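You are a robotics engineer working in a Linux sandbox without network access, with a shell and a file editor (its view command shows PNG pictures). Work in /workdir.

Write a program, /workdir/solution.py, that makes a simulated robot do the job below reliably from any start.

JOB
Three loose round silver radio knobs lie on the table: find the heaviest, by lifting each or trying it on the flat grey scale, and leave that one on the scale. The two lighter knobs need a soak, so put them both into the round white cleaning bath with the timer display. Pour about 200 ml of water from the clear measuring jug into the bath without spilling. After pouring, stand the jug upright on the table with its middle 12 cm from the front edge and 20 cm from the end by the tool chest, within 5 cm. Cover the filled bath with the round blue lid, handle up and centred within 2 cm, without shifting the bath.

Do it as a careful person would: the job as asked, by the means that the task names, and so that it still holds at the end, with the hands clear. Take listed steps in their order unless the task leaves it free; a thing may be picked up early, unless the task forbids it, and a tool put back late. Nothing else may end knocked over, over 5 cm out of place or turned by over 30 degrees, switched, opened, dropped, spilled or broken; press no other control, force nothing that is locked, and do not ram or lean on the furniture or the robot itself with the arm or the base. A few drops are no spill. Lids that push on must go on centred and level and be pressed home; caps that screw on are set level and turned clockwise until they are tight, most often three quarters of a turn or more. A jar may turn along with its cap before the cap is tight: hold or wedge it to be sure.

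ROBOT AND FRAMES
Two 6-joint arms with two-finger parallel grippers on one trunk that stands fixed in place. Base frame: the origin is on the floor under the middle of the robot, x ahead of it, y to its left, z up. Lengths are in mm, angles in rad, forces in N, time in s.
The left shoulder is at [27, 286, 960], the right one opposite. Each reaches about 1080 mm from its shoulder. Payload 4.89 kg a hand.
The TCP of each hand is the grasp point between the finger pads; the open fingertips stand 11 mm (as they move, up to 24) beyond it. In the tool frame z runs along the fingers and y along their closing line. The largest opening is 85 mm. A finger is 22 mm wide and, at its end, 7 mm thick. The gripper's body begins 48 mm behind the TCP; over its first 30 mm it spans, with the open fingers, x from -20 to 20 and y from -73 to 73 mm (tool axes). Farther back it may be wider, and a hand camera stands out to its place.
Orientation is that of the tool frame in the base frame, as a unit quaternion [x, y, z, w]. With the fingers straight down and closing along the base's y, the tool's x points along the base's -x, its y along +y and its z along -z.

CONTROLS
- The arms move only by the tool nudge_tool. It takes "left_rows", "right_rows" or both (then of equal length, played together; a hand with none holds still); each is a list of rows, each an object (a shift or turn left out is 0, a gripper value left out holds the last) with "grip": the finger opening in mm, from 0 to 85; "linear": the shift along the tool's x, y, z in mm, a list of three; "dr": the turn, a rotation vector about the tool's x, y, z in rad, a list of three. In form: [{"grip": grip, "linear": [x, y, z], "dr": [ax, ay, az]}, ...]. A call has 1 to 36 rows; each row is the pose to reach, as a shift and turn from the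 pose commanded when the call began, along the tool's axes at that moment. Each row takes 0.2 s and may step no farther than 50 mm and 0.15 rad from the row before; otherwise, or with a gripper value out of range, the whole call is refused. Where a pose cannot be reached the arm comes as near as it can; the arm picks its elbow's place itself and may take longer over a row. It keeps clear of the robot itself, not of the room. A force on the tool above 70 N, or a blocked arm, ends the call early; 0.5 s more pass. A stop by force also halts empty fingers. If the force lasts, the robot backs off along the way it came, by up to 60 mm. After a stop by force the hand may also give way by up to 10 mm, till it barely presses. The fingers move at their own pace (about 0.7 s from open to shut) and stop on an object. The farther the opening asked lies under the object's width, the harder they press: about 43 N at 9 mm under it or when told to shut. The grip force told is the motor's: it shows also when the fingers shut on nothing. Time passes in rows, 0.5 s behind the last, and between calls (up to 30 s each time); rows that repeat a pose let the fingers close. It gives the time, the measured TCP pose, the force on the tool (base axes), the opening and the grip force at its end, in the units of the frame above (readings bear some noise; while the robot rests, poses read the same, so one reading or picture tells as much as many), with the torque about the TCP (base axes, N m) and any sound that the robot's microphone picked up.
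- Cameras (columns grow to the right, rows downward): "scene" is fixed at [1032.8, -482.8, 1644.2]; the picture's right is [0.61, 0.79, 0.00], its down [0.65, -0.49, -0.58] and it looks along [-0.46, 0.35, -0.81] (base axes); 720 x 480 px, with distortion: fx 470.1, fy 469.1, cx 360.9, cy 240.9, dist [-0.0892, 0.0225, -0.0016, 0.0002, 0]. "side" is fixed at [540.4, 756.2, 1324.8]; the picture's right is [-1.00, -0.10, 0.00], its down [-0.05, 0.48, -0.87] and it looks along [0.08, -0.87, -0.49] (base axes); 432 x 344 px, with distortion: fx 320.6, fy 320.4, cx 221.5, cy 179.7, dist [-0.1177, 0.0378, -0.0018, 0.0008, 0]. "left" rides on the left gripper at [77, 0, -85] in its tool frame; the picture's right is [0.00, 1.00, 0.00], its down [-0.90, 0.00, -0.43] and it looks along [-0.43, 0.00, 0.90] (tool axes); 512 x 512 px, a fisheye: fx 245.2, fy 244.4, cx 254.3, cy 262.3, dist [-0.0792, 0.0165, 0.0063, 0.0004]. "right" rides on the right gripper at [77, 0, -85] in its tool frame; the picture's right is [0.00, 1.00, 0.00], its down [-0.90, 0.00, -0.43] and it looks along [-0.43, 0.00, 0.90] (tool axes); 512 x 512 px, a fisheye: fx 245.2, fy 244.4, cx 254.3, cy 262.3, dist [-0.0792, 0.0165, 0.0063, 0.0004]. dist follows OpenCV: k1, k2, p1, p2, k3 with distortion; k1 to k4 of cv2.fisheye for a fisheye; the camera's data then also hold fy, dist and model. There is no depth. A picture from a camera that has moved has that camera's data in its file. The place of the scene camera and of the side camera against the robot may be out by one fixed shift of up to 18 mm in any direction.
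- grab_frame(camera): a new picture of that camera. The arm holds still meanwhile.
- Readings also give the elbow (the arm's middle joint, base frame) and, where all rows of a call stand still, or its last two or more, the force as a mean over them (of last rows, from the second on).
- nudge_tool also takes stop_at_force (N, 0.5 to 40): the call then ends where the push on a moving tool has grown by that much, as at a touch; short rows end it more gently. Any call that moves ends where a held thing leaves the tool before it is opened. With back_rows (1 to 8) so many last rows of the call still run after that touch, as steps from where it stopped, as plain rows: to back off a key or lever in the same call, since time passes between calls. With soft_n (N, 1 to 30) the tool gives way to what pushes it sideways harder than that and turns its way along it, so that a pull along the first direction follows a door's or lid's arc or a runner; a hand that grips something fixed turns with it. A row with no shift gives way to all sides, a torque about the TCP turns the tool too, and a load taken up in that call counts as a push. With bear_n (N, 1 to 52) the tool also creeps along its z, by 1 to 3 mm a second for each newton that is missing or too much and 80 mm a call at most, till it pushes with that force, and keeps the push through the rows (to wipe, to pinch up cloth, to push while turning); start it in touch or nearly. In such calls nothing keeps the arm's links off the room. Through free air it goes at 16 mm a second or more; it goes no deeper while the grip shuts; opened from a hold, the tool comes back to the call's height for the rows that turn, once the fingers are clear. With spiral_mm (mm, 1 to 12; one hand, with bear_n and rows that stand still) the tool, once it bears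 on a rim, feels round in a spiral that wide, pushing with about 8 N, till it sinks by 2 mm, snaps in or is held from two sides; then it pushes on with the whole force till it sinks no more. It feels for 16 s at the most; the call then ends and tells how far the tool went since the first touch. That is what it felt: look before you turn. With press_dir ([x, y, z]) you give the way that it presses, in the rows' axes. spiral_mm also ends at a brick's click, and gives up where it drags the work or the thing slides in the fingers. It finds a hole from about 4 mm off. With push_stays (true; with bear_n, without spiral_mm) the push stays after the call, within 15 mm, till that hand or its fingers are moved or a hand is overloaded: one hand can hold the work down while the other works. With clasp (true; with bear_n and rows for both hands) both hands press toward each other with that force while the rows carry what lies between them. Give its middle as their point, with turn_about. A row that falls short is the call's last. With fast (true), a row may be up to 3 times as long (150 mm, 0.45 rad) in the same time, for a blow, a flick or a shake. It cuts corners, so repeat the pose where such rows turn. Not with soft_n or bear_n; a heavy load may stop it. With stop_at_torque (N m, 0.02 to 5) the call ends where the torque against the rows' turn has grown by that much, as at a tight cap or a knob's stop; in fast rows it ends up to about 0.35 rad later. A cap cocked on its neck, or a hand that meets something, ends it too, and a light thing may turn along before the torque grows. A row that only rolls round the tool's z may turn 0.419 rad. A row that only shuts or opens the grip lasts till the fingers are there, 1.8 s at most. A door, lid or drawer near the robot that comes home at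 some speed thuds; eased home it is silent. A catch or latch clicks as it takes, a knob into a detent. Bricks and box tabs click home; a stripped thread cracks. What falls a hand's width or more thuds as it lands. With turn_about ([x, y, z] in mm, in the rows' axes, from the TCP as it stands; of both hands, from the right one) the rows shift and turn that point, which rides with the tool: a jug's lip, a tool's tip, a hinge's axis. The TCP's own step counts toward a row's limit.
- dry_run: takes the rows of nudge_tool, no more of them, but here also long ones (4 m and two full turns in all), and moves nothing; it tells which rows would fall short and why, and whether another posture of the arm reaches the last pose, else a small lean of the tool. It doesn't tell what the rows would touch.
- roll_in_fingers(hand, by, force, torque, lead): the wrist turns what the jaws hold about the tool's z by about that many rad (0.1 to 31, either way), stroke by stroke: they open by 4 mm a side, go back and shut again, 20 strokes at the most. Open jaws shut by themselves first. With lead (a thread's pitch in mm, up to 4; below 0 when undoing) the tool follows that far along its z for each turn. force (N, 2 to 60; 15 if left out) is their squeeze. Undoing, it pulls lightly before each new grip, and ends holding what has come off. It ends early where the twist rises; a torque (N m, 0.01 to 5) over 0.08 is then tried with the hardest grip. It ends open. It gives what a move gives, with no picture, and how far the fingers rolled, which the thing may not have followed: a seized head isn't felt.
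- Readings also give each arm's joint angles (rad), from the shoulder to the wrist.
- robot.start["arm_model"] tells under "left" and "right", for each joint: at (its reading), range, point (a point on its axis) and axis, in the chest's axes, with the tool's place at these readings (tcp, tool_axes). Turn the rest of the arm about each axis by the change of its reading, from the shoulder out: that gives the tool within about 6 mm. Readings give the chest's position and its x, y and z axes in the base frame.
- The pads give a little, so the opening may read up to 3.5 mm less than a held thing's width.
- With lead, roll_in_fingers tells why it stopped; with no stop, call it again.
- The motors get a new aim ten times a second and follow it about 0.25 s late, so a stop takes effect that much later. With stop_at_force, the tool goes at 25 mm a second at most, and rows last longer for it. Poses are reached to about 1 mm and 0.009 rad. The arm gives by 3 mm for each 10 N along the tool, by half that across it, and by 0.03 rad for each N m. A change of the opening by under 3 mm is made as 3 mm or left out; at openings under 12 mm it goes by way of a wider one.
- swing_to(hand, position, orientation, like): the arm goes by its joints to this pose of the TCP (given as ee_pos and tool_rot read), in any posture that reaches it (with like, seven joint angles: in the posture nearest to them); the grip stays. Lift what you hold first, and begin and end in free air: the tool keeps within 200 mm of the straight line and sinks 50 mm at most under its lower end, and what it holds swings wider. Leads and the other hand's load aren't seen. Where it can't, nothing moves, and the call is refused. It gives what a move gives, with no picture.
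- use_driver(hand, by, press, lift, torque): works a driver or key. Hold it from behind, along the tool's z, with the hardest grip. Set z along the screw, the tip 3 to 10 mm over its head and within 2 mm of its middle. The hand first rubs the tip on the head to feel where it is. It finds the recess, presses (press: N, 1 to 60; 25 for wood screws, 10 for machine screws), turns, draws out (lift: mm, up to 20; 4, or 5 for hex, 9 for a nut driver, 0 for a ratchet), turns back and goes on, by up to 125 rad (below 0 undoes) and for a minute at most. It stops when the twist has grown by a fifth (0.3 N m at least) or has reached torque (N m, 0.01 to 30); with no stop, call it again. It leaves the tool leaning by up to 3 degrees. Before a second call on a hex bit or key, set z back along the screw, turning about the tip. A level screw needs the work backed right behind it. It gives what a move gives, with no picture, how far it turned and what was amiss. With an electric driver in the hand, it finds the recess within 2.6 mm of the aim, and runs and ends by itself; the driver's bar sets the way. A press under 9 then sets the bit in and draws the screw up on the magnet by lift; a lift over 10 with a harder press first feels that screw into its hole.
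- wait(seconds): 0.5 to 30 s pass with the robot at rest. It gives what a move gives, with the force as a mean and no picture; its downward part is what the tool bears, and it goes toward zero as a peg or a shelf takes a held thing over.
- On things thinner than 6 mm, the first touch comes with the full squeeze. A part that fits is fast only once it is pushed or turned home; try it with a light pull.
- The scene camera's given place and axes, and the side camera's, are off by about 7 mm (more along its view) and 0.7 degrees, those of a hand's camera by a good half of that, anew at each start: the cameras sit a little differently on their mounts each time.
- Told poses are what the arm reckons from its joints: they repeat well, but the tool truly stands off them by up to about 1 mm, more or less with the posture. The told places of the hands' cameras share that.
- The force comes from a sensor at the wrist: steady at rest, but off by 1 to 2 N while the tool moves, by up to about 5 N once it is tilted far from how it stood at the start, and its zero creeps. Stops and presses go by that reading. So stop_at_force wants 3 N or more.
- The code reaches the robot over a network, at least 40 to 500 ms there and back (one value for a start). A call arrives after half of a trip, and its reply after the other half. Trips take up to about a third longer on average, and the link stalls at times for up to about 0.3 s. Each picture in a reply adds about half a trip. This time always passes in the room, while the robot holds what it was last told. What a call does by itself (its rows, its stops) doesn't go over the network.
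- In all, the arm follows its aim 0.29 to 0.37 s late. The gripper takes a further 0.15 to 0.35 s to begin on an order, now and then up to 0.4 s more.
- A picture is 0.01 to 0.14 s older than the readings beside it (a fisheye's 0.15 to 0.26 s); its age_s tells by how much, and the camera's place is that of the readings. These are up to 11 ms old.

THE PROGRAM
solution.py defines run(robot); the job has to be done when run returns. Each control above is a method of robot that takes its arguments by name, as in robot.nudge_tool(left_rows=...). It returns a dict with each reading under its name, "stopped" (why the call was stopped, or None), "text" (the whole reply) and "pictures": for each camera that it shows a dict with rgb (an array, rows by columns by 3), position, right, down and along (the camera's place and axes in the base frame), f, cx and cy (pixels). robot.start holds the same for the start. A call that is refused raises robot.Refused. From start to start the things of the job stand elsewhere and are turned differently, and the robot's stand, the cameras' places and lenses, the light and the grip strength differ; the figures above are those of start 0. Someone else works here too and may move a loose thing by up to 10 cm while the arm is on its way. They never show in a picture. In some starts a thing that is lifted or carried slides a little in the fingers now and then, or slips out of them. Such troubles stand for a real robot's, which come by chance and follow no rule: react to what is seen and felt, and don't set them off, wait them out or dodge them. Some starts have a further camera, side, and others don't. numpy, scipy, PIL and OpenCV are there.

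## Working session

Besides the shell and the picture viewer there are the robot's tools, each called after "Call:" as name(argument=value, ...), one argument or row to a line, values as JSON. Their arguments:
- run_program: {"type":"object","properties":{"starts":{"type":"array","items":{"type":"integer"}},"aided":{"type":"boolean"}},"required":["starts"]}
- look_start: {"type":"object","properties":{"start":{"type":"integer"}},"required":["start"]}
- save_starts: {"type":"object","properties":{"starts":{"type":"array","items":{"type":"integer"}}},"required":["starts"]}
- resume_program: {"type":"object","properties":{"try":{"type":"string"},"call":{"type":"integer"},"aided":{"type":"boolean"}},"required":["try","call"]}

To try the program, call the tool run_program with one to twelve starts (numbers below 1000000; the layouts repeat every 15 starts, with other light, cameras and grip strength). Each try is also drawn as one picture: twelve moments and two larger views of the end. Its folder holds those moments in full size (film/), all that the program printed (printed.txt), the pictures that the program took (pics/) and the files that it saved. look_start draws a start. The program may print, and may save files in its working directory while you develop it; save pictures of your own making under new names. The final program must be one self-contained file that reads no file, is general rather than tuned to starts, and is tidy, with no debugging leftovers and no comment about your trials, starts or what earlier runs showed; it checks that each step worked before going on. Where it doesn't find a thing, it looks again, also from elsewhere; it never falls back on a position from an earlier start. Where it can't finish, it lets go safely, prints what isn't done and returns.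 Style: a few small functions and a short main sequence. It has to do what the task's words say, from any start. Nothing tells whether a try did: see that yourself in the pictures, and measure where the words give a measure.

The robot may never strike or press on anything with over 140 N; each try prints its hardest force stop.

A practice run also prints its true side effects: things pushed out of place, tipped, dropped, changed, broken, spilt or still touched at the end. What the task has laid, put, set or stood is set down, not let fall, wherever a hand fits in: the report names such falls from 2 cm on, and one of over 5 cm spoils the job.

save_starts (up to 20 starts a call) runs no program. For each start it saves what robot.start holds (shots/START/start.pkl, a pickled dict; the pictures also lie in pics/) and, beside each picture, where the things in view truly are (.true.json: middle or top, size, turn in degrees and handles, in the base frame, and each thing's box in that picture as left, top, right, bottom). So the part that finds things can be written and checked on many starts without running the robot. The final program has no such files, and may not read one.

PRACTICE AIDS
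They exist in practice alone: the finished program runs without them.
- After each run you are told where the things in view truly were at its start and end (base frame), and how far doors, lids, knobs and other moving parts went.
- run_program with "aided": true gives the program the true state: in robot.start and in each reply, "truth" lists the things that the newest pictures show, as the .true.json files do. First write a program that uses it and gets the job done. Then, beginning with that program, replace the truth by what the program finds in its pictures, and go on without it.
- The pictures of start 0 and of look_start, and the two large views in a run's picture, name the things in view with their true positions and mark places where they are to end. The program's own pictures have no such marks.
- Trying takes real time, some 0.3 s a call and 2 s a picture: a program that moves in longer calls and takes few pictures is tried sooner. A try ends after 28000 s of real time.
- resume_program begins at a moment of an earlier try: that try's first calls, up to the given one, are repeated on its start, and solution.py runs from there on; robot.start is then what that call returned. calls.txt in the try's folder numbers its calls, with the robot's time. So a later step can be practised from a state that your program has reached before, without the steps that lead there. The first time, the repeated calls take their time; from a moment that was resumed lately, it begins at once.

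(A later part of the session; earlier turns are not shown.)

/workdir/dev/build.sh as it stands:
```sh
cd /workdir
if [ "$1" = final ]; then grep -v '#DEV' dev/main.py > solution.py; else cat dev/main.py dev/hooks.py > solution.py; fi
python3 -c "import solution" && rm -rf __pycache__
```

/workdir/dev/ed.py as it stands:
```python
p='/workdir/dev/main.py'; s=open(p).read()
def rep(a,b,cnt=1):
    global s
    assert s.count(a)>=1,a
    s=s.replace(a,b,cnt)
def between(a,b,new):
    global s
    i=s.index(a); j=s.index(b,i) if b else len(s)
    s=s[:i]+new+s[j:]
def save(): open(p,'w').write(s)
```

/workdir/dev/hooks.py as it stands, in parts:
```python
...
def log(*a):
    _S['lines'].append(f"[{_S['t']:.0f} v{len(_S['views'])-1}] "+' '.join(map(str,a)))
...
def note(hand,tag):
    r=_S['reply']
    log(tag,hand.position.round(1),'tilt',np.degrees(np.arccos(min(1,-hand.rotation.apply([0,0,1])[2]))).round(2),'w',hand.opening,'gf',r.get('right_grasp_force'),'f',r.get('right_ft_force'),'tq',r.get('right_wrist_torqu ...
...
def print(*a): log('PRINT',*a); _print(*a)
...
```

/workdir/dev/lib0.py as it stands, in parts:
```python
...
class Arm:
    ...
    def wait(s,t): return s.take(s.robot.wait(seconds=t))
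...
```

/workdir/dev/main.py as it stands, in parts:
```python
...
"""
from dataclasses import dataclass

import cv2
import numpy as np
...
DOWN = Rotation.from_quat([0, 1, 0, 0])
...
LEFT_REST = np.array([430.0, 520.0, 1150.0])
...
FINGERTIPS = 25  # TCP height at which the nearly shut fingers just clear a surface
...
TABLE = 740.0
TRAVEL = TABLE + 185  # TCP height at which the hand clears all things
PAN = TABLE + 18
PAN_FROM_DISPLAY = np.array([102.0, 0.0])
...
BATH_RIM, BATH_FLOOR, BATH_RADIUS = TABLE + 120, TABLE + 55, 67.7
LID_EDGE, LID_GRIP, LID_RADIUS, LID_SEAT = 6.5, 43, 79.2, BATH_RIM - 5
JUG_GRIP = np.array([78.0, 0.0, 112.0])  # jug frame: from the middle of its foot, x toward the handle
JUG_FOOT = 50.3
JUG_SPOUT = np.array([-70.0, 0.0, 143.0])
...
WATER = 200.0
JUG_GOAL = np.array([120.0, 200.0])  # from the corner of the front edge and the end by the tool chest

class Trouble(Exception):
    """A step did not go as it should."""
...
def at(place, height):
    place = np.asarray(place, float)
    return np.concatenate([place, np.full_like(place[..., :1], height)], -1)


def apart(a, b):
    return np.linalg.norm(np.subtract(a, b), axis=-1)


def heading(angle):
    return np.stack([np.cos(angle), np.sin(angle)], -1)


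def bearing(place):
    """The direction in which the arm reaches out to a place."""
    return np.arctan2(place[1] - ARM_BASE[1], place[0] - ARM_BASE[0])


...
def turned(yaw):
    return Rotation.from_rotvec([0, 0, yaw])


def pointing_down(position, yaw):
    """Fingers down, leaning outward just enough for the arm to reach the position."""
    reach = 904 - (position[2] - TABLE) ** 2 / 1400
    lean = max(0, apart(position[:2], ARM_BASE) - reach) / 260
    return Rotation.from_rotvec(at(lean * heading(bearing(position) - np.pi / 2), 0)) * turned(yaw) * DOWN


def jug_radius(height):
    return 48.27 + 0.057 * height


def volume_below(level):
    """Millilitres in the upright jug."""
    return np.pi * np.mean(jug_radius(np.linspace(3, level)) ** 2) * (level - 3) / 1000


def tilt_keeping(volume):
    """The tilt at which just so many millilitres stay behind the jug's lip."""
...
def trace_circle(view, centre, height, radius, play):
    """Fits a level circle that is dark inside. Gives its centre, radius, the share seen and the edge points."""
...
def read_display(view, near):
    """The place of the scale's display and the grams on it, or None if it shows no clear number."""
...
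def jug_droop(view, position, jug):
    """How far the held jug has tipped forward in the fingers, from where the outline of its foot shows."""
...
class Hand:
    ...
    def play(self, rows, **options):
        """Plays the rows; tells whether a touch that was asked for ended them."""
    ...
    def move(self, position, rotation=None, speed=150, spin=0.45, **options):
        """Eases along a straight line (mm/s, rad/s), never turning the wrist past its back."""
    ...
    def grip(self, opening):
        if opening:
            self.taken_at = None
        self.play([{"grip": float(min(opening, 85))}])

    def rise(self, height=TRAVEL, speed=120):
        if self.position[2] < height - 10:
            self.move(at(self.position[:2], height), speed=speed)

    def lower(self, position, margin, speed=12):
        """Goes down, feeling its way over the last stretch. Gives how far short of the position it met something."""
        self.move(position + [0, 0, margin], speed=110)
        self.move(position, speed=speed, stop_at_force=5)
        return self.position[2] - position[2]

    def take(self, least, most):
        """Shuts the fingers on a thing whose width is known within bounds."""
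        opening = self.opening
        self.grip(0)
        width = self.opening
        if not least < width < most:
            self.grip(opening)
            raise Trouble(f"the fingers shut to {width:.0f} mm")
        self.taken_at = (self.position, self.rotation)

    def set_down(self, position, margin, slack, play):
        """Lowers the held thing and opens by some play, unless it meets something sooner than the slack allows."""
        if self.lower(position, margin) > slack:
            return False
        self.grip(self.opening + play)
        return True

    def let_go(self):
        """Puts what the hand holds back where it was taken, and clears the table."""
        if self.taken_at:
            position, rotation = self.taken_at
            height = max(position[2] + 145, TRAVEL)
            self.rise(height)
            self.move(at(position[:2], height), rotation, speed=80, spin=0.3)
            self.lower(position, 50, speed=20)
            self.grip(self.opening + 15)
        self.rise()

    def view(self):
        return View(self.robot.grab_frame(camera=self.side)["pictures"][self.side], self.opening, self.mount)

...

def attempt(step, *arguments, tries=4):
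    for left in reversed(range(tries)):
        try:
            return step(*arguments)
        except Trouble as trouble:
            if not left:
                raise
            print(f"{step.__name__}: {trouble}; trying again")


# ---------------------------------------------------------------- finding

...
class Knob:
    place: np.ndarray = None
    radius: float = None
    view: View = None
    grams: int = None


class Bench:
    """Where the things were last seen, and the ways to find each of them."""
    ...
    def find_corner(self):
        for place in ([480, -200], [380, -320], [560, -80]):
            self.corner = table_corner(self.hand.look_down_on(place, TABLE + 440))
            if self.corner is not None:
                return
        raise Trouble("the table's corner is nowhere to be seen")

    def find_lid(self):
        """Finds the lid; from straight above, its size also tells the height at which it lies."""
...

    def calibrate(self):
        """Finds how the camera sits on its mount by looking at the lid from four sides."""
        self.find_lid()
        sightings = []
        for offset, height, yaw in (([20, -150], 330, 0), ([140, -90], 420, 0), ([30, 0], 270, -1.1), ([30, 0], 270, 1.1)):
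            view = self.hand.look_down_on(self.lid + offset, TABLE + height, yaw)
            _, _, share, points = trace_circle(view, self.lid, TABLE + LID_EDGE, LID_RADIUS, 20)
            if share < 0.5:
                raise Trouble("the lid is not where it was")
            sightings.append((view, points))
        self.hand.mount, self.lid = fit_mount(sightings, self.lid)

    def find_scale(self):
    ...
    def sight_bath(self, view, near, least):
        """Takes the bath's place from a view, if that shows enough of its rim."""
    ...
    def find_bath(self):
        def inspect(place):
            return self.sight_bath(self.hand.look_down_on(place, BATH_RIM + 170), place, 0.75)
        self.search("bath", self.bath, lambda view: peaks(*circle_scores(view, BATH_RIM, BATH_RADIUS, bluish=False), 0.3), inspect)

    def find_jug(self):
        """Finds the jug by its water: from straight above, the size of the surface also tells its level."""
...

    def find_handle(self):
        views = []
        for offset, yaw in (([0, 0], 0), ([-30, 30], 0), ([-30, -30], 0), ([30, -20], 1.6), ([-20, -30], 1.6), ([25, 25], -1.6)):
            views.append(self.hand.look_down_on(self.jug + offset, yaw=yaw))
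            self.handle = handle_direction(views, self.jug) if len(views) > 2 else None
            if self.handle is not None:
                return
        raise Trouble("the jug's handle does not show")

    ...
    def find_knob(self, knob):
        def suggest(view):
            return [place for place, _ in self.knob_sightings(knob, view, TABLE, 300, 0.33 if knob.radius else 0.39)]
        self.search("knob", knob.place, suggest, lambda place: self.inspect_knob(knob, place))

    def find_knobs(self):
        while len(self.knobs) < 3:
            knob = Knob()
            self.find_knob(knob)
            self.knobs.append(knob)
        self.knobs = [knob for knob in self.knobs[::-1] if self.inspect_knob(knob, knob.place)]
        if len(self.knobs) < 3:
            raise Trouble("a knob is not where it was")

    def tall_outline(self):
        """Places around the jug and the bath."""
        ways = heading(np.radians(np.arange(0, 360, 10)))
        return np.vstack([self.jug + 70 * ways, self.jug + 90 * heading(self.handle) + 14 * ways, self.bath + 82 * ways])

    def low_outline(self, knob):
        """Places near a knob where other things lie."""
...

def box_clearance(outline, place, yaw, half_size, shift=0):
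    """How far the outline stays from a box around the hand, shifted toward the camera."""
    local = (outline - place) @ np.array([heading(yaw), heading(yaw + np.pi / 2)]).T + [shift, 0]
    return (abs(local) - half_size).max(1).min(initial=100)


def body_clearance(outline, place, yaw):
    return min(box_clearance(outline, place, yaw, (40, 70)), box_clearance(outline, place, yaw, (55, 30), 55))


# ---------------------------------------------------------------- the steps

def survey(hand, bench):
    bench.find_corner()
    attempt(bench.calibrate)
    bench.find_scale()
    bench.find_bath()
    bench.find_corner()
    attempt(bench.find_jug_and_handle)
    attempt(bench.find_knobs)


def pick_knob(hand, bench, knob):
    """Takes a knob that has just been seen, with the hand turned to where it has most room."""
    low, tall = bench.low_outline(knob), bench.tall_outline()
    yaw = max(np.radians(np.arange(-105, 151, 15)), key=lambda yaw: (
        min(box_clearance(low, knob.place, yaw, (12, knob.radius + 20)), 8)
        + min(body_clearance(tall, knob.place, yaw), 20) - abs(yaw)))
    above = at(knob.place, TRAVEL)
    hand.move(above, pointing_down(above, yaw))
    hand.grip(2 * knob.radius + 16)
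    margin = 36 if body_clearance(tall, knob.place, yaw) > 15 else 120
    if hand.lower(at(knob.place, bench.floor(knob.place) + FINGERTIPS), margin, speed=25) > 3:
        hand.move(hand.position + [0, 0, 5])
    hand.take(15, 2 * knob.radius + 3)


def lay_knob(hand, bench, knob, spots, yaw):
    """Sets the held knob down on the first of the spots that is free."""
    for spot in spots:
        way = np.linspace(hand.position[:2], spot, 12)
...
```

```bash
cd /workdir/dev && python3 - <<'E'
from ed import *
rep("from dataclasses import dataclass\n","from dataclasses import dataclass\nfrom functools import wraps\n")
between("def attempt(","# ---------------------------------------------------------------- finding",'''def retried(step):
    """Gives a step four tries, and puts back what the hand holds between them."""
    @wraps(step)
    def trying(bench, *arguments):
        for _ in range(3):
            try:
                return step(bench, *arguments)
            except Trouble as trouble:
                print(f"{step.__name__}: {trouble}; trying again")
                bench.hand.let_go()
        return step(bench, *arguments)
    return trying


''')
rep('''    view: View = None
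''','''    view: View = None  # the last one from straight above
    home: tuple = None  # the place on the table and the hand's turn at which it was picked up
''')
rep("    def calibrate(self):","    @retried\n    def calibrate(self):")
rep("    def find_knobs(self):","    @retried\n    def find_knobs(self):")
rep('''    def find_handle(self):
        views = []
''','''    @retried
    def find_jug_and_handle(self):
        self.find_jug()
        views = []
''')
between("def box_clearance",None,'''def box_clearance(outline, place, yaw, half_size, shift=0):
    """How far the outline stays from a box around the hand, shifted toward the camera."""
    local = (outline - place) @ np.array([heading(yaw), heading(yaw + np.pi / 2)]).T + [shift, 0]
    return (abs(local) - half_size).max(1).min(initial=100)


def roomiest_yaw(place, opening, low, tall):
    """The turn of the hand that keeps its fingers off the low things, and its body and camera off the tall ones."""
    def room(yaw):
        fingers = box_clearance(low, place, yaw, (12, opening / 2 + 12))
        body, camera = box_clearance(tall, place, yaw, (40, 70)), box_clearance(tall, place, yaw, (55, 30), 55)
        return min(fingers, 8) + min(body, camera, 20) - abs(yaw)
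    return max(np.radians(np.arange(-105, 151, 15)), key=room)


# ---------------------------------------------------------------- handling

def pick_knob(bench, knob):
    """Takes a knob that has just been seen."""
    floor, opening = bench.floor(knob.place), 2 * knob.radius + 16
    yaw = roomiest_yaw(knob.place, opening, bench.low_outline(knob), bench.tall_outline())
    bench.hand.reach(at(knob.place, floor + FINGERTIPS), pointing_down(at(knob.place, TRAVEL), yaw), opening)
    bench.hand.take(15, 2 * knob.radius + 3)
    if floor == TABLE:
        knob.home = knob.place, yaw


def lay_knob(bench, knob, spots, yaw):
    """Sets the held knob down on the first of the spots that is free."""
    hand = bench.hand
    for spot in spots:
        way = np.linspace(hand.position[:2], spot, 12)
        height = TABLE + 80 if apart(way[:, None], bench.tall_outline()).min() > 115 else TRAVEL - 10
        hand.rise(height)
        hand.move(at(spot, height), pointing_down(at(spot, TRAVEL), yaw))
        if hand.lower(at(spot, bench.floor(spot) + FINGERTIPS)) < 12:
            hand.grip(hand.opening + (8 if bench.floor(spot) == BATH_FLOOR else 16))
            knob.place = spot
            return
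    raise Trouble("there is no room for the knob")


@retried
def weigh_knob(bench, knob):
    bench.find_knob(knob)
    pick_knob(bench, knob)
    lay_knob(bench, knob, [bench.display + PAN_FROM_DISPLAY], 0)
    readings = []
    for _ in range(5):
        bench.hand.robot.wait(seconds=0.5)
        readings.append((read_display(bench.hand.view(), bench.display) or (None, 0))[1])
        if readings[-1] and readings[-1] in readings[:-1]:
            knob.grams = readings[-1]
            print(f"The {2 * knob.radius:.0f} mm knob weighs {knob.grams} g")
            return
    bench.find_scale()
    raise Trouble("the scale shows no steady weight")


@retried
def return_knob(bench, knob):
    bench.find_knob(knob)
    if bench.floor(knob.place) == PAN:
        pick_knob(bench, knob)
        place, yaw = knob.home
        lay_knob(bench, knob, place + [[0, 0], [45, 0], [0, -45]], yaw)


@retried
def soak_knob(bench, knob, side):
    bench.find_knob(knob)
    if bench.floor(knob.place) != BATH_FLOOR:
        pick_knob(bench, knob)
        bench.find_bath()
        yaw = bearing(bench.bath)
        lay_knob(bench, knob, bench.bath + np.outer([side, -side], (knob.radius + 3) * heading(yaw)), yaw)
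        bench.find_knob(knob)
    if bench.floor(knob.place) != BATH_FLOOR:
        raise Trouble("the knob is not in the bath")


def jug_hold(bench):
    """The hand's turn against the jug: its fingers close along the line from spout to handle."""
    return turned(np.copysign(np.pi / 2, -bench.handle)) * DOWN


def pick_jug(bench):
    """Takes the jug with one finger inside its wall and one outside its handle, and lifts it."""
    hand = bench.hand
    bench.find_jug_and_handle()
    jug = turned(bench.handle)
    arrived = hand.reach(at(bench.jug, TABLE) + jug.apply(JUG_GRIP), jug * jug_hold(bench), 75)
    centre, _, share, _ = trace_circle(hand.view(), bench.jug, TABLE + bench.level, jug_radius(bench.level), 6)
    log('jug at grip', (centre - bench.jug).round(1), round(share, 2), arrived)  #DEV
    if not arrived or share < 0.4 or apart(centre, bench.jug) > 4:
        raise Trouble("the jug is no longer between the fingers")
    hand.take(44, 55)
    hand.rise(BATH_RIM + 25 + JUG_GRIP[2], speed=70)


@retried
def pour(bench, keep):
    """Tips the jug over the bath until so many millilitres are left in it, and rights it again."""
    hand = bench.hand

    def tip(tilt, beyond, above, **pace):
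        facing = turned(bearing(bench.bath) - 0.1)
        jug = facing * Rotation.from_rotvec([0, -tilt, 0])
        spout = at(bench.bath, BATH_RIM) + facing.apply([beyond, 0, above])
        hand.move(spout + jug.apply(JUG_GRIP - JUG_SPOUT), jug * jug_hold(bench), **pace)

    def over_bath(tilt, **pace):
        degrees, beyond, above = np.transpose(SPOUT_PATH)
        tip(tilt, np.interp(np.degrees(tilt), degrees, beyond), np.interp(np.degrees(tilt), degrees, above), **pace)

    bench.find_bath()
    pick_jug(bench)
    ready = min(0.8, tilt_keeping(volume_below(bench.level)) - 0.13)
    tip(0, -210, 168, speed=90, spin=0.4)
    bench.sight_bath(hand.view(), bench.bath, 0.5)
    note(hand, 'near')  #DEV
    tip(ready - 0.05, -35, 130, speed=70, spin=0.25)
    try:
        over_bath(ready, speed=45)
        over_bath(tilt_keeping(keep) - 0.07, spin=0.06)
        droop = jug_droop(hand.view(), hand.position, hand.rotation * jug_hold(bench).inv())
        note(hand, f'ready {np.degrees(droop):.1f}')  #DEV
        over_bath(tilt_keeping(keep) - droop, spin=0.06)
        hand.robot.wait(seconds=4)
        jug_droop(hand.view(), hand.position, hand.rotation * jug_hold(bench).inv())  #DEV
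        note(hand, f'final {np.degrees(tilt_keeping(keep)):.1f} keep {keep:.0f}')  #DEV
    finally:
        over_bath(ready, spin=0.25)
        tip(ready - 0.05, -35, 130, speed=70)
        tip(0, -210, 168, speed=80, spin=0.3)


@retried
def carry_lid(bench, place, floor):
    hand = bench.hand
    bench.find_lid()
    tall, height = bench.tall_outline(), TRAVEL + 20
    rotation = pointing_down(at(place, height), roomiest_yaw(bench.lid, 45, tall, tall))
    hand.reach(at(bench.lid, bench.lid_floor + LID_GRIP), rotation, 45)
    hand.take(15, 30)
    note(hand, 'lid held')  #DEV
    aside = (bench.lid + place) / 2 - bench.jug
    hand.rise(height)
    hand.move(at(bench.jug + aside * max(1, 230 / apart(aside, 0)), height))
    hand.move(at(place, height))
    if hand.lower(at(place, floor + LID_GRIP)) > 2 and floor == LID_SEAT:
        note(hand, 'lid touch')  #DEV
        hand.play([{}] * 3, bear_n=5, spiral_mm=4, press_dir=rotation.inv().apply([0, 0, -1]).tolist())
    hand.grip(45)
    note(hand, 'lid down')  #DEV
    bench.lid = place
    bench.find_lid()
    if apart(bench.lid, place) > 8 or abs(bench.lid_floor - floor) > 8:
        raise Trouble("the lid does not lie where it should")


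# ---------------------------------------------------------------- the steps

def survey_the_bench(bench):
    bench.find_corner()
    bench.calibrate()
    bench.find_scale()
    bench.find_bath()
    bench.find_corner()
    bench.find_jug_and_handle()
    bench.find_knobs()


def weigh_the_knobs(bench):
    bench.knobs.sort(key=lambda knob: knob.radius)
    for knob in bench.knobs:
        weigh_knob(bench, knob)
        if knob is not bench.knobs[-1] or knob.grams < max(other.grams for other in bench.knobs):
            return_knob(bench, knob)
    bench.knobs.sort(key=lambda knob: knob.grams)


def leave_the_heaviest_on_the_scale(bench):
    heaviest = bench.knobs[-1]
    bench.find_knob(heaviest)
    if bench.floor(heaviest.place) != PAN:
        weigh_knob(bench, heaviest)


def soak_the_lighter_knobs(bench):
    soak_knob(bench, bench.knobs[0], 1)
    soak_knob(bench, bench.knobs[1], -1)


def make_room_for_the_jug(bench):
    bench.find_lid()
    goal = bench.corner + JUG_GOAL
    if apart(bench.lid, goal) < LID_RADIUS + JUG_FOOT + 10:
        carry_lid(bench, goal + (bench.lid - goal) * 165 / apart(bench.lid, goal), TABLE)


def pour_the_water(bench):
    bench.find_jug()
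    full, aim = volume_below(bench.level), WATER
    for _ in range(3):
        pour(bench, full - aim)
        stand_the_jug(bench)
        poured = full - volume_below(bench.level)
        print(f"{poured:.0f} ml poured")
        if poured > 0.9 * WATER:
            return
        aim += (WATER - poured) / 2
    raise Trouble(f"only {poured:.0f} ml came out")


@retried
def stand_the_jug(bench):
    hand, goal = bench.hand, bench.corner + JUG_GOAL
    if not hand.taken_at:
        bench.find_jug()
        if apart(bench.jug, goal) < 25:
            return
        pick_jug(bench)
    position = at(goal, TABLE) + JUG_GRIP
    hand.move(at(position[:2], hand.position[2]), jug_hold(bench), speed=100, spin=0.4)
    if hand.lower(position) > 28:
        raise Trouble("something lies where the jug is to stand")
    hand.grip(75)
    bench.jug = goal
    bench.find_jug()
    if apart(bench.jug, goal) > 25:
        raise Trouble("the jug does not stand where it should")


def cover_the_bath(bench):
    bench.find_bath()
    carry_lid(bench, bench.bath, LID_SEAT)


def check_and_withdraw(bench):
    leave_the_heaviest_on_the_scale(bench)
    stand_the_jug(bench)
    bench.hand.rise(TABLE + 350)


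def run(robot):
    bench = Bench(Hand(robot, "right"))
    steps = [survey_the_bench, weigh_the_knobs, leave_the_heaviest_on_the_scale, soak_the_lighter_knobs,
             make_room_for_the_jug, pour_the_water, stand_the_jug, cover_the_bath, check_and_withdraw]
    try:
        Hand(robot, "left").move(LEFT_REST)
        while steps:
            steps[0](bench)
            log('done', steps[0].__name__)  #DEV
            del steps[0]
    except Trouble as trouble:
        print(f"Stopped: {trouble}. Not done: {', '.join(step.__name__.replace('_', ' ') for step in steps)}")
        with suppress(Trouble):
            bench.hand.let_go()
''')
rep("from dataclasses import","from contextlib import suppress\nfrom dataclasses import")
rep('''JUG_GOAL = ''','''SPOUT_PATH = [(35, 0, 105), (45, 0, 74), (50, 5, 60), (60, 15, 40), (70, 20, 28)]  # tilt, past the middle, over the rim
JUG_GOAL = ''')
between("    def lower(","    def take(",'''    def lower(self, position):
        """Goes straight down until it touches something. Gives how far short of the position that was."""
        if not self.move(position + [0, 0, 20], speed=25, stop_at_force=5):
            self.move(position, speed=12, stop_at_force=5)
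        return self.position[2] - position[2]

    def reach(self, position, rotation, opening):
        """Puts the open fingers around a thing from above. Tells whether they got there without a touch."""
        self.move(at(position[:2], max(TRAVEL, position[2] + 40)), rotation)
        self.grip(opening)
        touched = self.lower(position) > 3
        if touched:
            self.move(self.position + [0, 0, 4])
        return not touched

''')
between("    def set_down(","    def let_go(","")
rep("self.lower(position, 50, speed=20)","self.lower(position)")
save()
E
sh build.sh; grep -n "attempt\|set_down" main.py; sed -n '/    def move/,/    def rise/p' main.py
```

```text
    def move(self, position, rotation=None, speed=150, spin=0.45, **options):
        """Eases along a straight line (mm/s, rad/s), never turning the wrist past its back."""
        rotation = self.rotation if rotation is None else rotation
        first, last = (np.r_[p, (r * DOWN).as_rotvec()] for p, r in ((self.position, self.rotation), (position, rotation)))
        count = int(max(apart(first[:3], last[:3]) / speed, apart(first[3:], last[3:]) / spin) / 0.2) + 1
        shares = np.minimum(np.arange(1, count + 2) / count, 1)
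        poses = first + np.outer(shares if options else (1 - np.cos(np.pi * shares)) / 2, last - first)
        for chunk in np.array_split(poses, len(poses) // 36 + 1):
            back = self.rotation.inv()
            rows = [{"linear": back.apply(pose[:3] - self.position).tolist(),
                     "dr": (back * Rotation.from_rotvec(pose[3:]) * DOWN).as_rotvec().tolist()} for pose in chunk]
            if self.play(rows, **options):
                return True
        if apart(self.position, position) > 8:
            raise Trouble(f"the hand fell short of {np.round(position)}")
        return False

    def grip(self, opening):
        if opening:
            self.taken_at = None
        self.play([{"grip": float(min(opening, 85))}])

    def rise(self, height=TRAVEL, speed=120):
```

Call:
run_program(
  starts=[32,18,22,23,24,26,0],
  aided=true,
)

```text
start 32: the program ran to its end; ended at 695 s after 405 calls; force stops 0; side effects: none; picture: runs/009_start32/film.png
truly, at the start (base frame, mm): pulled tuning knob middle [676.0, 116.0, 749.0], turned 69.0 degrees; parts scale pan top [513.0, 270.0, 758.0], turned -90.0 degrees; pulled tone knob middle [653.0, 12.0, 749.0], turned 116.0 degrees; ultrasonic bath middle [902.0, -97.0, 800.0], turned -101.0 degrees; pulled tone knob middle [613.0, -104.0, 749.0], turned 142.0 degrees; water jug middle [477.0, -188.0, 812.0], turned 106.0 degrees; table end top [480.0, -130.0, 740.0], turned -90.0 degrees; bath lid middle [480.0, 70.0, 756.0], turned -90.0 degrees; sponge middle [620.0, -220.0, 756.0]; parts scale middle [495.0, 270.0, 749.0], turned -90.0 degrees; parts scale tare button middle [409.0, 215.0, 759.0], slid to -0.0 (shut 0.0, open 2.0); sorting tray middle [678.0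, 265.0, 750.0], turned -90.0 degrees
truly, at the end (base frame, mm): pulled tuning knob middle [676.0, 116.0, 749.0], turned 69.0 degrees; parts scale pan top [513.0, 270.0, 758.0], turned -90.0 degrees; pulled tone knob middle [653.0, 12.0, 749.0], turned 116.0 degrees; ultrasonic bath middle [902.0, -97.0, 800.0], turned -101.0 degrees; pulled tone knob middle [613.0, -104.0, 749.0], turned 142.0 degrees; water jug middle [477.0, -188.0, 812.0], turned 106.0 degrees; table end top [480.0, -130.0, 740.0], turned -90.0 degrees; bath lid middle [480.0, 70.0, 756.0], turned -90.0 degrees; bath start button middle [804.0, -114.0, 774.0], slid to -0.0 (shut 0.0, open 2.0); sponge middle [620.0, -220.0, 756.0]; tuner circuit board middle [780.0, 75.0, 749.0], turned -82.0 degrees; soldering iron rest middle [890.0, 170.0, 766.0], turned -10.0 degrees; soldering iron middle [909.0, 166.0, 780.0], turned -10.0 degrees; soldering station heat knob middle [1037.0, 22.0, 777.0], turned to 0.0 degrees (shut 0.0, open 270.0); sorting tray middle [678.0, 265.0, 750.0], turned -90.0 degrees; soldering station power button middle [1044.0, 74.0, 794.0], slid to -0.0 (shut 0.0, open 2.0)
truly, parts that move: parts scale tare button slides from 0 (shut) to 2 (open) mm: -0 at the start, -0 to -0 on the way, -0 at the end; dial cord pulley turns from 0 (shut) to 360 (open) degrees: 0 at the start, 0 to 0 on the way, 0 at the end; bath start button slides from 0 (shut) to 2 (open) mm: -0 at the start, -0 to -0 on the way, -0 at the end; dial cord pulley turns from 0 (shut) to 360 (open) degrees: 0 at the start, 0 to 0 on the way, 0 at the end; dial cord pulley turns from 0 (shut) to 360 (open) degrees: -0 at the start, -0 to -0 on the way, -0 at the end; soldering station heat knob turns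 from 0 (shut) to 270 (open) degrees: 0 at the start, 0 to 0 on the way, 0 at the end; soldering station power button slides from 0 (shut) to 2 (open) mm: -0 at the start, -0 to -0 on the way, -0 at the end
find_knobs: the knob is nowhere to be seen; trying again
find_knobs: the knob is nowhere to be seen; trying again
find_knobs: the knob is nowhere to be seen; trying again
Stopped: the knob is nowhere to be seen. Not done: survey the bench, weigh the knobs, leave the heaviest on the scale, soak the lighter knobs, make room for the jug, pour the water, stand the jug, cover the bath, check and withdraw

start 18: the program ran to its end; ended at 521 s after 258 calls; force stops 0; side effects: none; picture: runs/009_start18/film.png
truly, at the start (base frame, mm): pulled tuning knob middle [648.0, -7.0, 749.0], turned 59.0 degrees; parts scale pan top [463.0, 170.0, 758.0], turned -90.0 degrees; pulled tone knob middle [612.0, -84.0, 749.0], turned -65.0 degrees; ultrasonic bath middle [791.0, -331.0, 800.0], turned -20.0 degrees; pulled tone knob middle [579.0, -224.0, 749.0], turned 38.0 degrees; water jug middle [364.0, -272.0, 812.0], turned -88.0 degrees; table end top [430.0, -230.0, 740.0], turned -90.0 degrees; bath lid middle [447.0, -18.0, 756.0], turned -82.0 degrees; sorting tray middle [628.0, 165.0, 750.0], turned -90.0 degrees; parts scale middle [445.0, 170.0, 749.0], turned -90.0 degrees; parts scale tare button middle [359.0, 115.0, 759.0], slid to -0.0 (shut 0.0, open 2.0); tuner circuit board middle [730.0, -25.0, 749.0], turned -82.0 degrees; sponge middle [570.0, -320.0, 756.0]
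truly, at the end (base frame, mm): pulled tuning knob middle [461.0, 172.0, 767.0], turned 60.0 degrees; parts scale pan top [463.0, 170.0, 758.0], turned -90.0 degrees; pulled tone knob middle [811.0, -316.0, 804.0], turned -56.0 degrees; ultrasonic bath middle [791.0, -331.0, 800.0], turned -20.0 degrees; pulled tone knob middle [777.0, -321.0, 804.0], turned 51.0 degrees; water jug middle [465.0, -217.0, 812.0], turned -1.0 degrees; table end top [430.0, -230.0, 740.0], turned -90.0 degrees; bath lid middle [798.0, -319.0, 874.0], turned -82.0 degrees; sponge middle [570.0, -320.0, 756.0]; dial cord pulley middle [597.0, 415.0, 756.0], turned to 0.0 degrees (shut 0.0, open 360.0); tuner circuit board middle [730.0, -25.0, 749.0], turned -82.0 degrees
truly, parts that move: parts scale tare button slides from 0 (shut) to 2 (open) mm: -0 at the start, -0 to -0 on the way, -0 at the end; dial cord pulley turns from 0 (shut) to 360 (open) degrees: 0 at the start, 0 to 0 on the way, 0 at the end; bath start button slides from 0 (shut) to 2 (open) mm: -0 at the start, -0 to -0 on the way, -0 at the end; soldering station heat knob turns from 0 (shut) to 270 (open) degrees: 0 at the start, 0 to 0 on the way, 0 at the end; dial cord pulley turns from 0 (shut) to 360 (open) degrees: 0 at the start, 0 to 0 on the way, 0 at the end; dial cord pulley turns from 0 (shut) to 360 (open) degrees: -0 at the start, -0 to -0 on the way, -0 at the end; soldering station power button slides from 0 (shut) to 2 (open) mm: -0 at the start, -0 to -0 on the way, -0 at the end; dial cord pulley turns from 0 (shut) to 360 (open) degrees: -0 at the start, -0 to -0 on the way, -0 at the end
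The 29 mm knob weighs 14 g
The 29 mm knob weighs 14 g
The 41 mm knob weighs 30 g
198 ml poured
carry_lid: the held thing slipped out; trying again

start 22: the program ran to its end; ended at 833 s after 490 calls; force stops 0; side effects: water jug was dropped, not set down; picture: runs/009_start22/film.png
truly, at the start (base frame, mm): pulled tuning knob middle [634.0, -11.0, 749.0], turned -112.0 degrees; parts scale pan top [463.0, 220.0, 758.0], turned -90.0 degrees; pulled tone knob middle [657.0, -92.0, 749.0], turned 122.0 degrees; ultrasonic bath middle [829.0, -275.0, 800.0], turned -98.0 degrees; pulled tone knob middle [472.0, -115.0, 749.0], turned 56.0 degrees; water jug middle [415.0, -250.0, 812.0], turned 0.0 degrees; table end top [430.0, -180.0, 740.0], turned -90.0 degrees; bath lid middle [430.0, 20.0, 756.0], turned -90.0 degrees; sponge middle [570.0, -270.0, 756.0]; parts scale tare button middle [359.0, 165.0, 759.0], slid to -0.0 (shut 0.0, open 2.0); parts scale middle [445.0, 220.0, 749.0], turned -90.0 degrees
truly, at the end (base frame, mm): pulled tuning knob middle [460.0, 222.0, 767.0], turned -113.0 degrees; parts scale pan top [463.0, 220.0, 758.0], turned -90.0 degrees; pulled tone knob middle [858.0, -272.0, 804.0], turned 129.0 degrees; ultrasonic bath middle [829.0, -275.0, 800.0], turned -98.0 degrees; pulled tone knob middle [828.0, -277.0, 804.0], turned 162.0 degrees; water jug middle [467.0, -174.0, 812.0], turned -25.0 degrees; table end top [430.0, -180.0, 740.0], turned -90.0 degrees; bath lid middle [842.0, -276.0, 871.0], turned -88.0 degrees; sponge middle [570.0, -270.0, 756.0]; dial cord pulley middle [597.0, 465.0, 756.0], turned to 0.0 degrees (shut 0.0, open 360.0); tuner circuit board middle [730.0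, 25.0, 749.0], turned -82.0 degrees; three pulley bracket middle [605.0, 462.0, 753.0], turned -90.0 degrees; dial cord pulley middle [606.0, 467.0, 747.0], turned to -0.0 degrees (shut 0.0, open 360.0)
truly, parts that move: parts scale tare button slides from 0 (shut) to 2 (open) mm: -0 at the start, -0 to -0 on the way, -0 at the end; dial cord pulley turns from 0 (shut) to 360 (open) degrees: 0 at the start, 0 to 0 on the way, 0 at the end; dial cord pulley turns from 0 (shut) to 360 (open) degrees: -0 at the start, -0 to -0 on the way, -0 at the end; bath start button slides from 0 (shut) to 2 (open) mm: -0 at the start, -0 to -0 on the way, -0 at the end; dial cord pulley turns from 0 (shut) to 360 (open) degrees: 0 at the start, 0 to 0 on the way, 0 at the end; soldering station heat knob turns from 0 (shut) to 270 (open) degrees: 0 at the start, 0 to 0 on the way, 0 at the end; soldering station power button slides from 0 (shut) to 2 (open) mm: -0 at the start, -0 to -0 on the way, -0 at the end; dial cord pulley turns from 0 (shut) to 360 (open) degrees: -0 at the start, -0 to -0 on the way, -0 at the end
find_knobs: the knob is nowhere to be seen; trying again
find_knobs: the knob is nowhere to be seen; trying again
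find_knobs: the knob is nowhere to be seen; trying again
The 29 mm knob weighs 14 g
The 29 mm knob weighs 14 g
The 41 mm knob weighs 30 g
stand_the_jug: the held thing slipped out; trying again
204 ml poured

start 23: the program ran to its end; ended at 618 s after 246 calls; force stops 0; side effects: none; picture: runs/009_start23/film.png
truly, at the start (base frame, mm): pulled tuning knob middle [689.0, 30.0, 749.0], turned -39.0 degrees; parts scale pan top [513.0, 220.0, 758.0], turned -90.0 degrees; pulled tone knob middle [784.0, -103.0, 749.0], turned 178.0 degrees; ultrasonic bath middle [849.0, -273.0, 800.0], turned -116.0 degrees; pulled tone knob middle [605.0, -156.0, 749.0], turned -94.0 degrees; water jug middle [460.0, -255.0, 812.0], turned -90.0 degrees; table end top [480.0, -180.0, 740.0], turned -90.0 degrees; bath lid middle [480.0, 20.0, 756.0], turned -90.0 degrees
truly, at the end (base frame, mm): pulled tuning knob middle [511.0, 219.0, 767.0], turned -40.0 degrees; parts scale pan top [513.0, 220.0, 758.0], turned -90.0 degrees; pulled tone knob middle [876.0, -275.0, 804.0], turned -171.0 degrees; ultrasonic bath middle [849.0, -273.0, 800.0], turned -116.0 degrees; pulled tone knob middle [843.0, -280.0, 804.0], turned -69.0 degrees; water jug middle [503.0, -168.0, 812.0], turned 1.0 degrees; table end top [480.0, -180.0, 740.0], turned -90.0 degrees; bath lid middle [861.0, -278.0, 871.0], turned -90.0 degrees; sponge middle [620.0, -270.0, 756.0]; tuner circuit board middle [780.0, 25.0, 749.0], turned -82.0 degrees
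truly, parts that move: bath start button slides from 0 (shut) to 2 (open) mm: -0 at the start, -0 to -0 on the way, -0 at the end; parts scale tare button slides from 0 (shut) to 2 (open) mm: -0 at the start, -0 to -0 on the way, -0 at the end; dial cord pulley turns from 0 (shut) to 360 (open) degrees: 0 at the start, 0 to 0 on the way, 0 at the end; dial cord pulley turns from 0 (shut) to 360 (open) degrees: 0 at the start, 0 to 0 on the way, 0 at the end; dial cord pulley turns from 0 (shut) to 360 (open) degrees: -0 at the start, -0 to -0 on the way, -0 at the end; soldering station heat knob turns from 0 (shut) to 270 (open) degrees: 0 at the start, 0 to 0 on the way, 0 at the end; soldering station power button slides from 0 (shut) to 2 (open) mm: -0 at the start, -0 to -0 on the way, -0 at the end; dial cord pulley turns from 0 (shut) to 360 (open) degrees: -0 at the start, -0 to -0 on the way, -0 at the end
The 29 mm knob weighs 14 g
The 29 mm knob weighs 14 g
The 41 mm knob weighs 30 g
204 ml poured

start 24: the program ran to its end; ended at 499 s after 363 calls; force stops 0; side effects: none; picture: runs/009_start24/film.png
truly, at the start (base frame, mm): pulled tuning knob middle [681.0, -9.0, 749.0], turned -176.0 degrees; parts scale pan top [513.0, 220.0, 758.0], turned -90.0 degrees; pulled tone knob middle [599.0, -29.0, 749.0], turned 26.0 degrees; ultrasonic bath middle [818.0, -195.0, 800.0], turned -93.0 degrees; pulled tone knob middle [553.0, -117.0, 749.0], turned 44.0 degrees; water jug middle [423.0, -294.0, 812.0], turned -89.0 degrees; table end top [480.0, -180.0, 740.0], turned -90.0 degrees; bath lid middle [439.0, 29.0, 756.0], turned 168.0 degrees; parts scale middle [495.0, 220.0, 749.0], turned -90.0 degrees; parts scale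 tare button middle [409.0, 165.0, 759.0], slid to -0.0 (shut 0.0, open 2.0); sorting tray middle [678.0, 215.0, 750.0], turned -90.0 degrees; sponge middle [620.0, -270.0, 756.0]; tuner circuit board middle [780.0, 25.0, 749.0], turned -82.0 degrees; bath start button middle [724.0, -225.0, 774.0], slid to -0.0 (shut 0.0, open 2.0)
truly, at the end (base frame, mm): pulled tuning knob middle [681.0, -9.0, 749.0], turned -176.0 degrees; parts scale pan top [513.0, 220.0, 758.0], turned -90.0 degrees; pulled tone knob middle [599.0, -29.0, 749.0], turned 26.0 degrees; ultrasonic bath middle [818.0, -195.0, 800.0], turned -93.0 degrees; pulled tone knob middle [553.0, -117.0, 749.0], turned 44.0 degrees; water jug middle [423.0, -294.0, 812.0], turned -89.0 degrees; table end top [480.0, -180.0, 740.0], turned -90.0 degrees; bath lid middle [439.0, 29.0, 756.0], turned 168.0 degrees; bath start button middle [724.0, -225.0, 774.0], slid to -0.0 (shut 0.0, open 2.0); sponge middle [620.0, -270.0, 756.0]; tuner circuit board middle [780.0, 25.0, 749.0], turned -82.0 degrees; sorting tray middle [678.0, 215.0, 750.0], turned -90.0 degrees; soldering iron rest middle [890.0, 120.0, 766.0], turned -10.0 degrees; parts scale tare button middle [409.0, 165.0, 759.0], slid to -0.0 (shut 0.0, open 2.0); soldering iron middle [909.0, 117.0, 780.0], turned -10.0 degrees; parts scale middle [495.0, 220.0, 749.0], turned -90.0 degrees
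truly, parts that move: parts scale tare button slides from 0 (shut) to 2 (open) mm: -0 at the start, -0 to -0 on the way, -0 at the end; bath start button slides from 0 (shut) to 2 (open) mm: -0 at the start, -0 to -0 on the way, -0 at the end; dial cord pulley turns from 0 (shut) to 360 (open) degrees: 0 at the start, 0 to 0 on the way, 0 at the end; soldering station power button slides from 0 (shut) to 2 (open) mm: -0 at the start, -0 to -0 on the way, -0 at the end; soldering station heat knob turns from 0 (shut) to 270 (open) degrees: 0 at the start, 0 to 0 on the way, 0 at the end
find_knobs: the knob is nowhere to be seen; trying again
find_knobs: the knob is nowhere to be seen; trying again
find_knobs: the knob is nowhere to be seen; trying again
Stopped: the knob is nowhere to be seen. Not done: survey the bench, weigh the knobs, leave the heaviest on the scale, soak the lighter knobs, make room for the jug, pour the water, stand the jug, cover the bath, check and withdraw

start 26: the program ran to its end; ended at 547 s after 253 calls; force stops 0; side effects: none; picture: runs/009_start26/film.png
truly, at the start (base frame, mm): pulled tuning knob middle [565.0, 42.0, 749.0], turned 127.0 degrees; parts scale pan top [463.0, 220.0, 758.0], turned -90.0 degrees; pulled tone knob middle [703.0, -117.0, 749.0], turned -152.0 degrees; ultrasonic bath middle [803.0, -246.0, 800.0], turned -91.0 degrees; pulled tone knob middle [563.0, -169.0, 749.0], turned 102.0 degrees; water jug middle [410.0, -255.0, 812.0], turned -90.0 degrees; table end top [430.0, -180.0, 740.0], turned -90.0 degrees; bath lid middle [430.0, 20.0, 756.0], turned -90.0 degrees; sponge middle [570.0, -270.0, 756.0]; parts scale middle [445.0, 220.0, 749.0], turned -90.0 degrees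; sorting tray middle [628.0, 215.0, 750.0], turned -90.0 degrees; parts scale tare button middle [359.0, 165.0, 759.0], slid to -0.0 (shut 0.0, open 2.0)
truly, at the end (base frame, mm): pulled tuning knob middle [462.0, 219.0, 767.0], turned 128.0 degrees; parts scale pan top [463.0, 220.0, 758.0], turned -90.0 degrees; pulled tone knob middle [833.0, -243.0, 804.0], turned -121.0 degrees; ultrasonic bath middle [803.0, -246.0, 800.0], turned -90.0 degrees; pulled tone knob middle [797.0, -252.0, 804.0], turned 159.0 degrees; water jug middle [460.0, -171.0, 812.0], turned -5.0 degrees; table end top [430.0, -180.0, 740.0], turned -90.0 degrees; bath lid middle [814.0, -247.0, 871.0], turned -90.0 degrees; sponge middle [570.0, -270.0, 756.0]; dial cord pulley middle [597.0, 465.0, 756.0], turned to 0.0 degrees (shut 0.0, open 360.0); three pulley bracket middle [605.0, 462.0, 753.0], turned -90.0 degrees; tuner circuit board middle [730.0, 25.0, 749.0], turned -82.0 degrees
truly, parts that move: parts scale tare button slides from 0 (shut) to 2 (open) mm: -0 at the start, -0 to -0 on the way, -0 at the end; dial cord pulley turns from 0 (shut) to 360 (open) degrees: 0 at the start, 0 to 0 on the way, 0 at the end; bath start button slides from 0 (shut) to 2 (open) mm: -0 at the start, -0 to -0 on the way, -0 at the end; soldering station heat knob turns from 0 (shut) to 270 (open) degrees: 0 at the start, 0 to 0 on the way, 0 at the end; soldering station power button slides from 0 (shut) to 2 (open) mm: -0 at the start, -0 to -0 on the way, -0 at the end; dial cord pulley turns from 0 (shut) to 360 (open) degrees: 0 at the start, 0 to 0 on the way, 0 at the end; dial cord pulley turns from 0 (shut) to 360 (open) degrees: -0 at the start, -0 to -0 on the way, -0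 at the end; dial cord pulley turns from 0 (shut) to 360 (open) degrees: -0 at the start, -0 to -0 on the way, -0 at the end
The 29 mm knob weighs 14 g
The 29 mm knob weighs 14 g
The 41 mm knob weighs 30 g
206 ml poured

start 0: the program ran to its end; ended at 803 s after 351 calls; force stops 0; side effects: none; picture: runs/009_start0/film.png
truly, at the start (base frame, mm): pulled tuning knob middle [671.0, 38.0, 749.0], turned -180.0 degrees; parts scale pan top [513.0, 220.0, 758.0], turned -90.0 degrees; pulled tone knob middle [620.0, -46.0, 749.0], turned 174.0 degrees; ultrasonic bath middle [892.0, -140.0, 800.0], turned -180.0 degrees; pulled tone knob middle [603.0, -150.0, 749.0], turned 22.0 degrees; water jug middle [469.0, -279.0, 812.0], turned -87.0 degrees; table end top [480.0, -180.0, 740.0], turned -90.0 degrees; bath lid middle [478.0, 31.0, 756.0], turned -94.0 degrees; parts scale middle [495.0, 220.0, 749.0], turned -90.0 degrees; parts scale tare button middle [409.0, 165.0, 759.0], slid to -0.0 (shut 0.0, open 2.0); sorting tray middle [678.0, 215.0, 750.0], turned -90.0 degrees; sponge middle [620.0, -270.0, 756.0]
truly, at the end (base frame, mm): pulled tuning knob middle [511.0, 220.0, 767.0], turned -179.0 degrees; parts scale pan top [513.0, 220.0, 758.0], turned -90.0 degrees; pulled tone knob middle [875.0, -158.0, 804.0], turned -171.0 degrees; ultrasonic bath middle [892.0, -140.0, 800.0], turned -180.0 degrees; pulled tone knob middle [910.0, -146.0, 804.0], turned 60.0 degrees; water jug middle [510.0, -168.0, 812.0], turned -2.0 degrees; table end top [480.0, -180.0, 740.0], turned -90.0 degrees; bath lid middle [891.0, -152.0, 871.0], turned -94.0 degrees; sponge middle [620.0, -270.0, 756.0]; bath start button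 middle [857.0, -48.0, 774.0], slid to -0.0 (shut 0.0, open 2.0); tuner circuit board middle [780.0, 25.0, 749.0], turned -82.0 degrees
truly, parts that move: parts scale tare button slides from 0 (shut) to 2 (open) mm: -0 at the start, -0 to -0 on the way, -0 at the end; bath start button slides from 0 (shut) to 2 (open) mm: -0 at the start, -0 to -0 on the way, -0 at the end; dial cord pulley turns from 0 (shut) to 360 (open) degrees: 0 at the start, 0 to 0 on the way, 0 at the end; soldering station heat knob turns from 0 (shut) to 270 (open) degrees: 0 at the start, 0 to 0 on the way, 0 at the end; soldering station power button slides from 0 (shut) to 2 (open) mm: -0 at the start, -0 to -0 on the way, -0 at the end; dial cord pulley turns from 0 (shut) to 360 (open) degrees: 0 at the start, 0 to 0 on the way, 0 at the end; dial cord pulley turns from 0 (shut) to 360 (open) degrees: -0 at the start, -0 to -0 on the way, -0 at the end; dial cord pulley turns from 0 (shut) to 360 (open) degrees: -0 at the start, -0 to -0 on the way, -0 at the end
The 29 mm knob weighs 14 g
return_knob: the fingers shut to 0 mm; trying again
weigh_knob: the held thing slipped out; trying again
The 29 mm knob weighs 14 g
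The 41 mm knob weighs 30 g
202 ml poured
```

```bash
cd /workdir; f(){ sed -e "s/ f \[.*tq \[[^]]*\]//" -e "s/'water jug', //" -e "s/stopped in row//; s/(right hand)//; s/\.0\b//g" | cut -c1-170; }; grep -E "knob" runs/009_start32/log.txt | head -14 | f; echo; grep -E "knob" runs/009_start24/log.txt | head -12 | f;  echo; sed -n '/jug at grip/,/done pour/p' runs/009_start22/log.txt | f; echo; sed -n '/lid held/,/done cover/p' runs/009_start18/log.txt | f; echo;  sed -n '/done survey/,/done weigh/p' runs/009_start0/log.txt | f | head -16
```

```text
[77 v22] suggest knob (130, 130) [[245, 216], [285, 332]]
[79 v23] knob [652.7  10.7] 740 [0.62 0.13]
[82 v24] knob [ 613.2 -104.7] 740 [0.62 0.12]
[84 v25] knob [653.   10.2] 740 [0.62 0.14]
[86 v26] knob [ 612.3 -105. ] 740 [0.63 0.11]
[88 v27] knob [653.5  10.7] 740 [0.59 0.15]
[90 v28] knob [ 612.6 -105.1] 740 [0.63 0.13]
[94 v29] suggest knob (300, 60) [[247, 215]]
[98 v30] knob [653.6  11.1] 740 [0.53 0.14]
[101 v31] knob [ 612.3 -105.7] 740 [0.61 0.14]
[103 v32] knob [653.3  10.7] 740 [0.58 0.15]
[105 v33] suggest knob (330, 330) [[245, 216], [309, 436], [287, 332]]
[108 v34] knob [653.1  10.6] 740 [0.61 0.14]
[110 v35] knob [ 612.9 -105.6] 740 [0.61 0.13]

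[68 v19] suggest knob (130, 130) [[229, 341], [184, 253], [311, 361]]
[71 v20] knob [ 551.8 -118.4] 740 [0.64 0.11]
[73 v21] knob [597.8 -29.6] 740 [0.57 0.14]
[75 v22] knob [680.4 -10.8] 740 [-0.05  0.64]
[77 v23] knob [597.9 -30. ] 740 [0.57 0.12]
[79 v24] knob [679.8  -9.8] 740 [-0.08  0.65]
[81 v25] knob [597.9 -29.1] 740 [0.61 0.12]
[82 v26] knob [598.1 -28.9] 740 [0.6 0.1]
[84 v27] knob [680.1 -10.2] 740 [-0.07  0.67]
[86 v28] knob [598.  -28.9] 740 [0.6  0.09]
[90 v29] suggest knob (300, 60) [[184, 253]]
[94 v30] knob [597.7 -30.1] 740 [0.57 0.12]

[702 v174] jug at grip [ 0.4 -1.1] 0.53 True
[712 v175] bath [ 841.4 -275.1] 67.9 0.82
[712 v175] near [ 779.6 -279.8  995.7] tilt 0.34 w 48.8 gf 23.5 [([719, -286, 951], 3)]
[725 v176] droop [ 8.75 -1.5 ] 0.49
[725 v176] ready 2.8 [ 951.7 -266.  1014.9] tilt 63.32 w 47.7 gf 21.3 [([972, -267, 939], 67)]
[732 v177] droop [ 9.75 -1.25] 0.57
[732 v177] final 67.4 keep 167 [ 950.2 -265.8 1014.9] tilt 64.8 w 47.7 gf 20.8 [([973, -267, 939], 68)]
[747 v177] STOP  11 : the held thing left the tool; the commanded pose is now th [517, -165, 950.3] [0.1, 0.3, 0.8]
[747 v177] PRINT stand_the_jug: the held thing slipped out; trying again
[753 v178] jug [ 397.  -248.2] 56.3 0.36 418
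[755 v179] jug [ 514.3 -168.1] 43.4 0.44 312
[757 v180] suggest jug (130, 130) [[134, 199]]
[760 v181] jug [ 453.5 -165.5] 24.6 0.97 163
[760 v181] PRINT 204 ml poured
[760 v181] done pour_the_water

[452 v62] lid held [448.9 -17.1 783.3] tilt 0.49 w 25.6 gf 26.6 [('bath lid', [447, -16, 756], 0)]
[454 v62] STOP  7 : the held thing left the tool; the commanded pose is now the [449.6, -17.8, 938.1] [-0.8, -0.1, -0.7]
[454 v62] PRINT carry_lid: the held thing slipped out; trying again
[457 v63] lid [451.1 -16.1] 740.1 0.91 0.67
[473 v63] lid held [451.4 -15.9 783.4] tilt 0.11 w 25.6 gf 26.7 [('bath lid', [449, -15, 756], 0)]
[484 v63] STOP  6 : the force on the tool changed by as much as was asked; the  [797.2, -319.3, 912.4] [-0.3, -0.1, -1.3]
[484 v63] lid touch [ 797.2 -319.3  912.4] tilt 0.47 w 24.8 gf 26.7 [('bath lid', [795, -320, 886], 10)]
[504 v63] lid down [ 800.9 -318.2  909.3] tilt 0.77 w 45.6 gf 0.1 [('bath lid', [798, -319, 874], 2)]
[508 v64] lid [ 800.8 -318.7] 858.8 0.79 0.57
[508 v64] done cover_the_bath

[238 v66] done survey_the_bench
[241 v67] knob [ 605.3 -149.2] 740 [0.65]
[273 v67] STOP  10 : the force on the tool changed by as much as was asked; the [512.2, 219.6, 784.2] [0, 0.4, 1.7]
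[279 v69] PRINT The 29 mm knob weighs 14 g
[285 v70] knob [512.3 220.3] 758 [0.57]
[304 v70] PRINT return_knob: the fingers shut to 0 mm; trying again
[313 v72] suggest knob (150, 450) [[210, 614]]
[320 v73] knob [578.1 240. ] 758 [0.43]
[365 v74] knob [622.6 -44.9] 740 [0.71]
[387 v74] STOP  6 : the held thing left the tool; the commanded pose is now the [566.5, 89, 820.5] [0.1, -0.1, 0.1]
[387 v74] PRINT weigh_knob: the held thing slipped out; trying again
[394 v75] knob [604.1  -9.5] 740 [0.56]
[396 v76] knob [604.1 -10.4] 740 [0.61]
[428 v78] PRINT The 29 mm knob weighs 14 g
[435 v79] knob [513.  220.6] 758 [0.59]
[462 v79] STOP  10 : the force on the tool changed by as much as was asked; the [604.1, -10.2, 767.2] [0.4, 0, 1.1]
```

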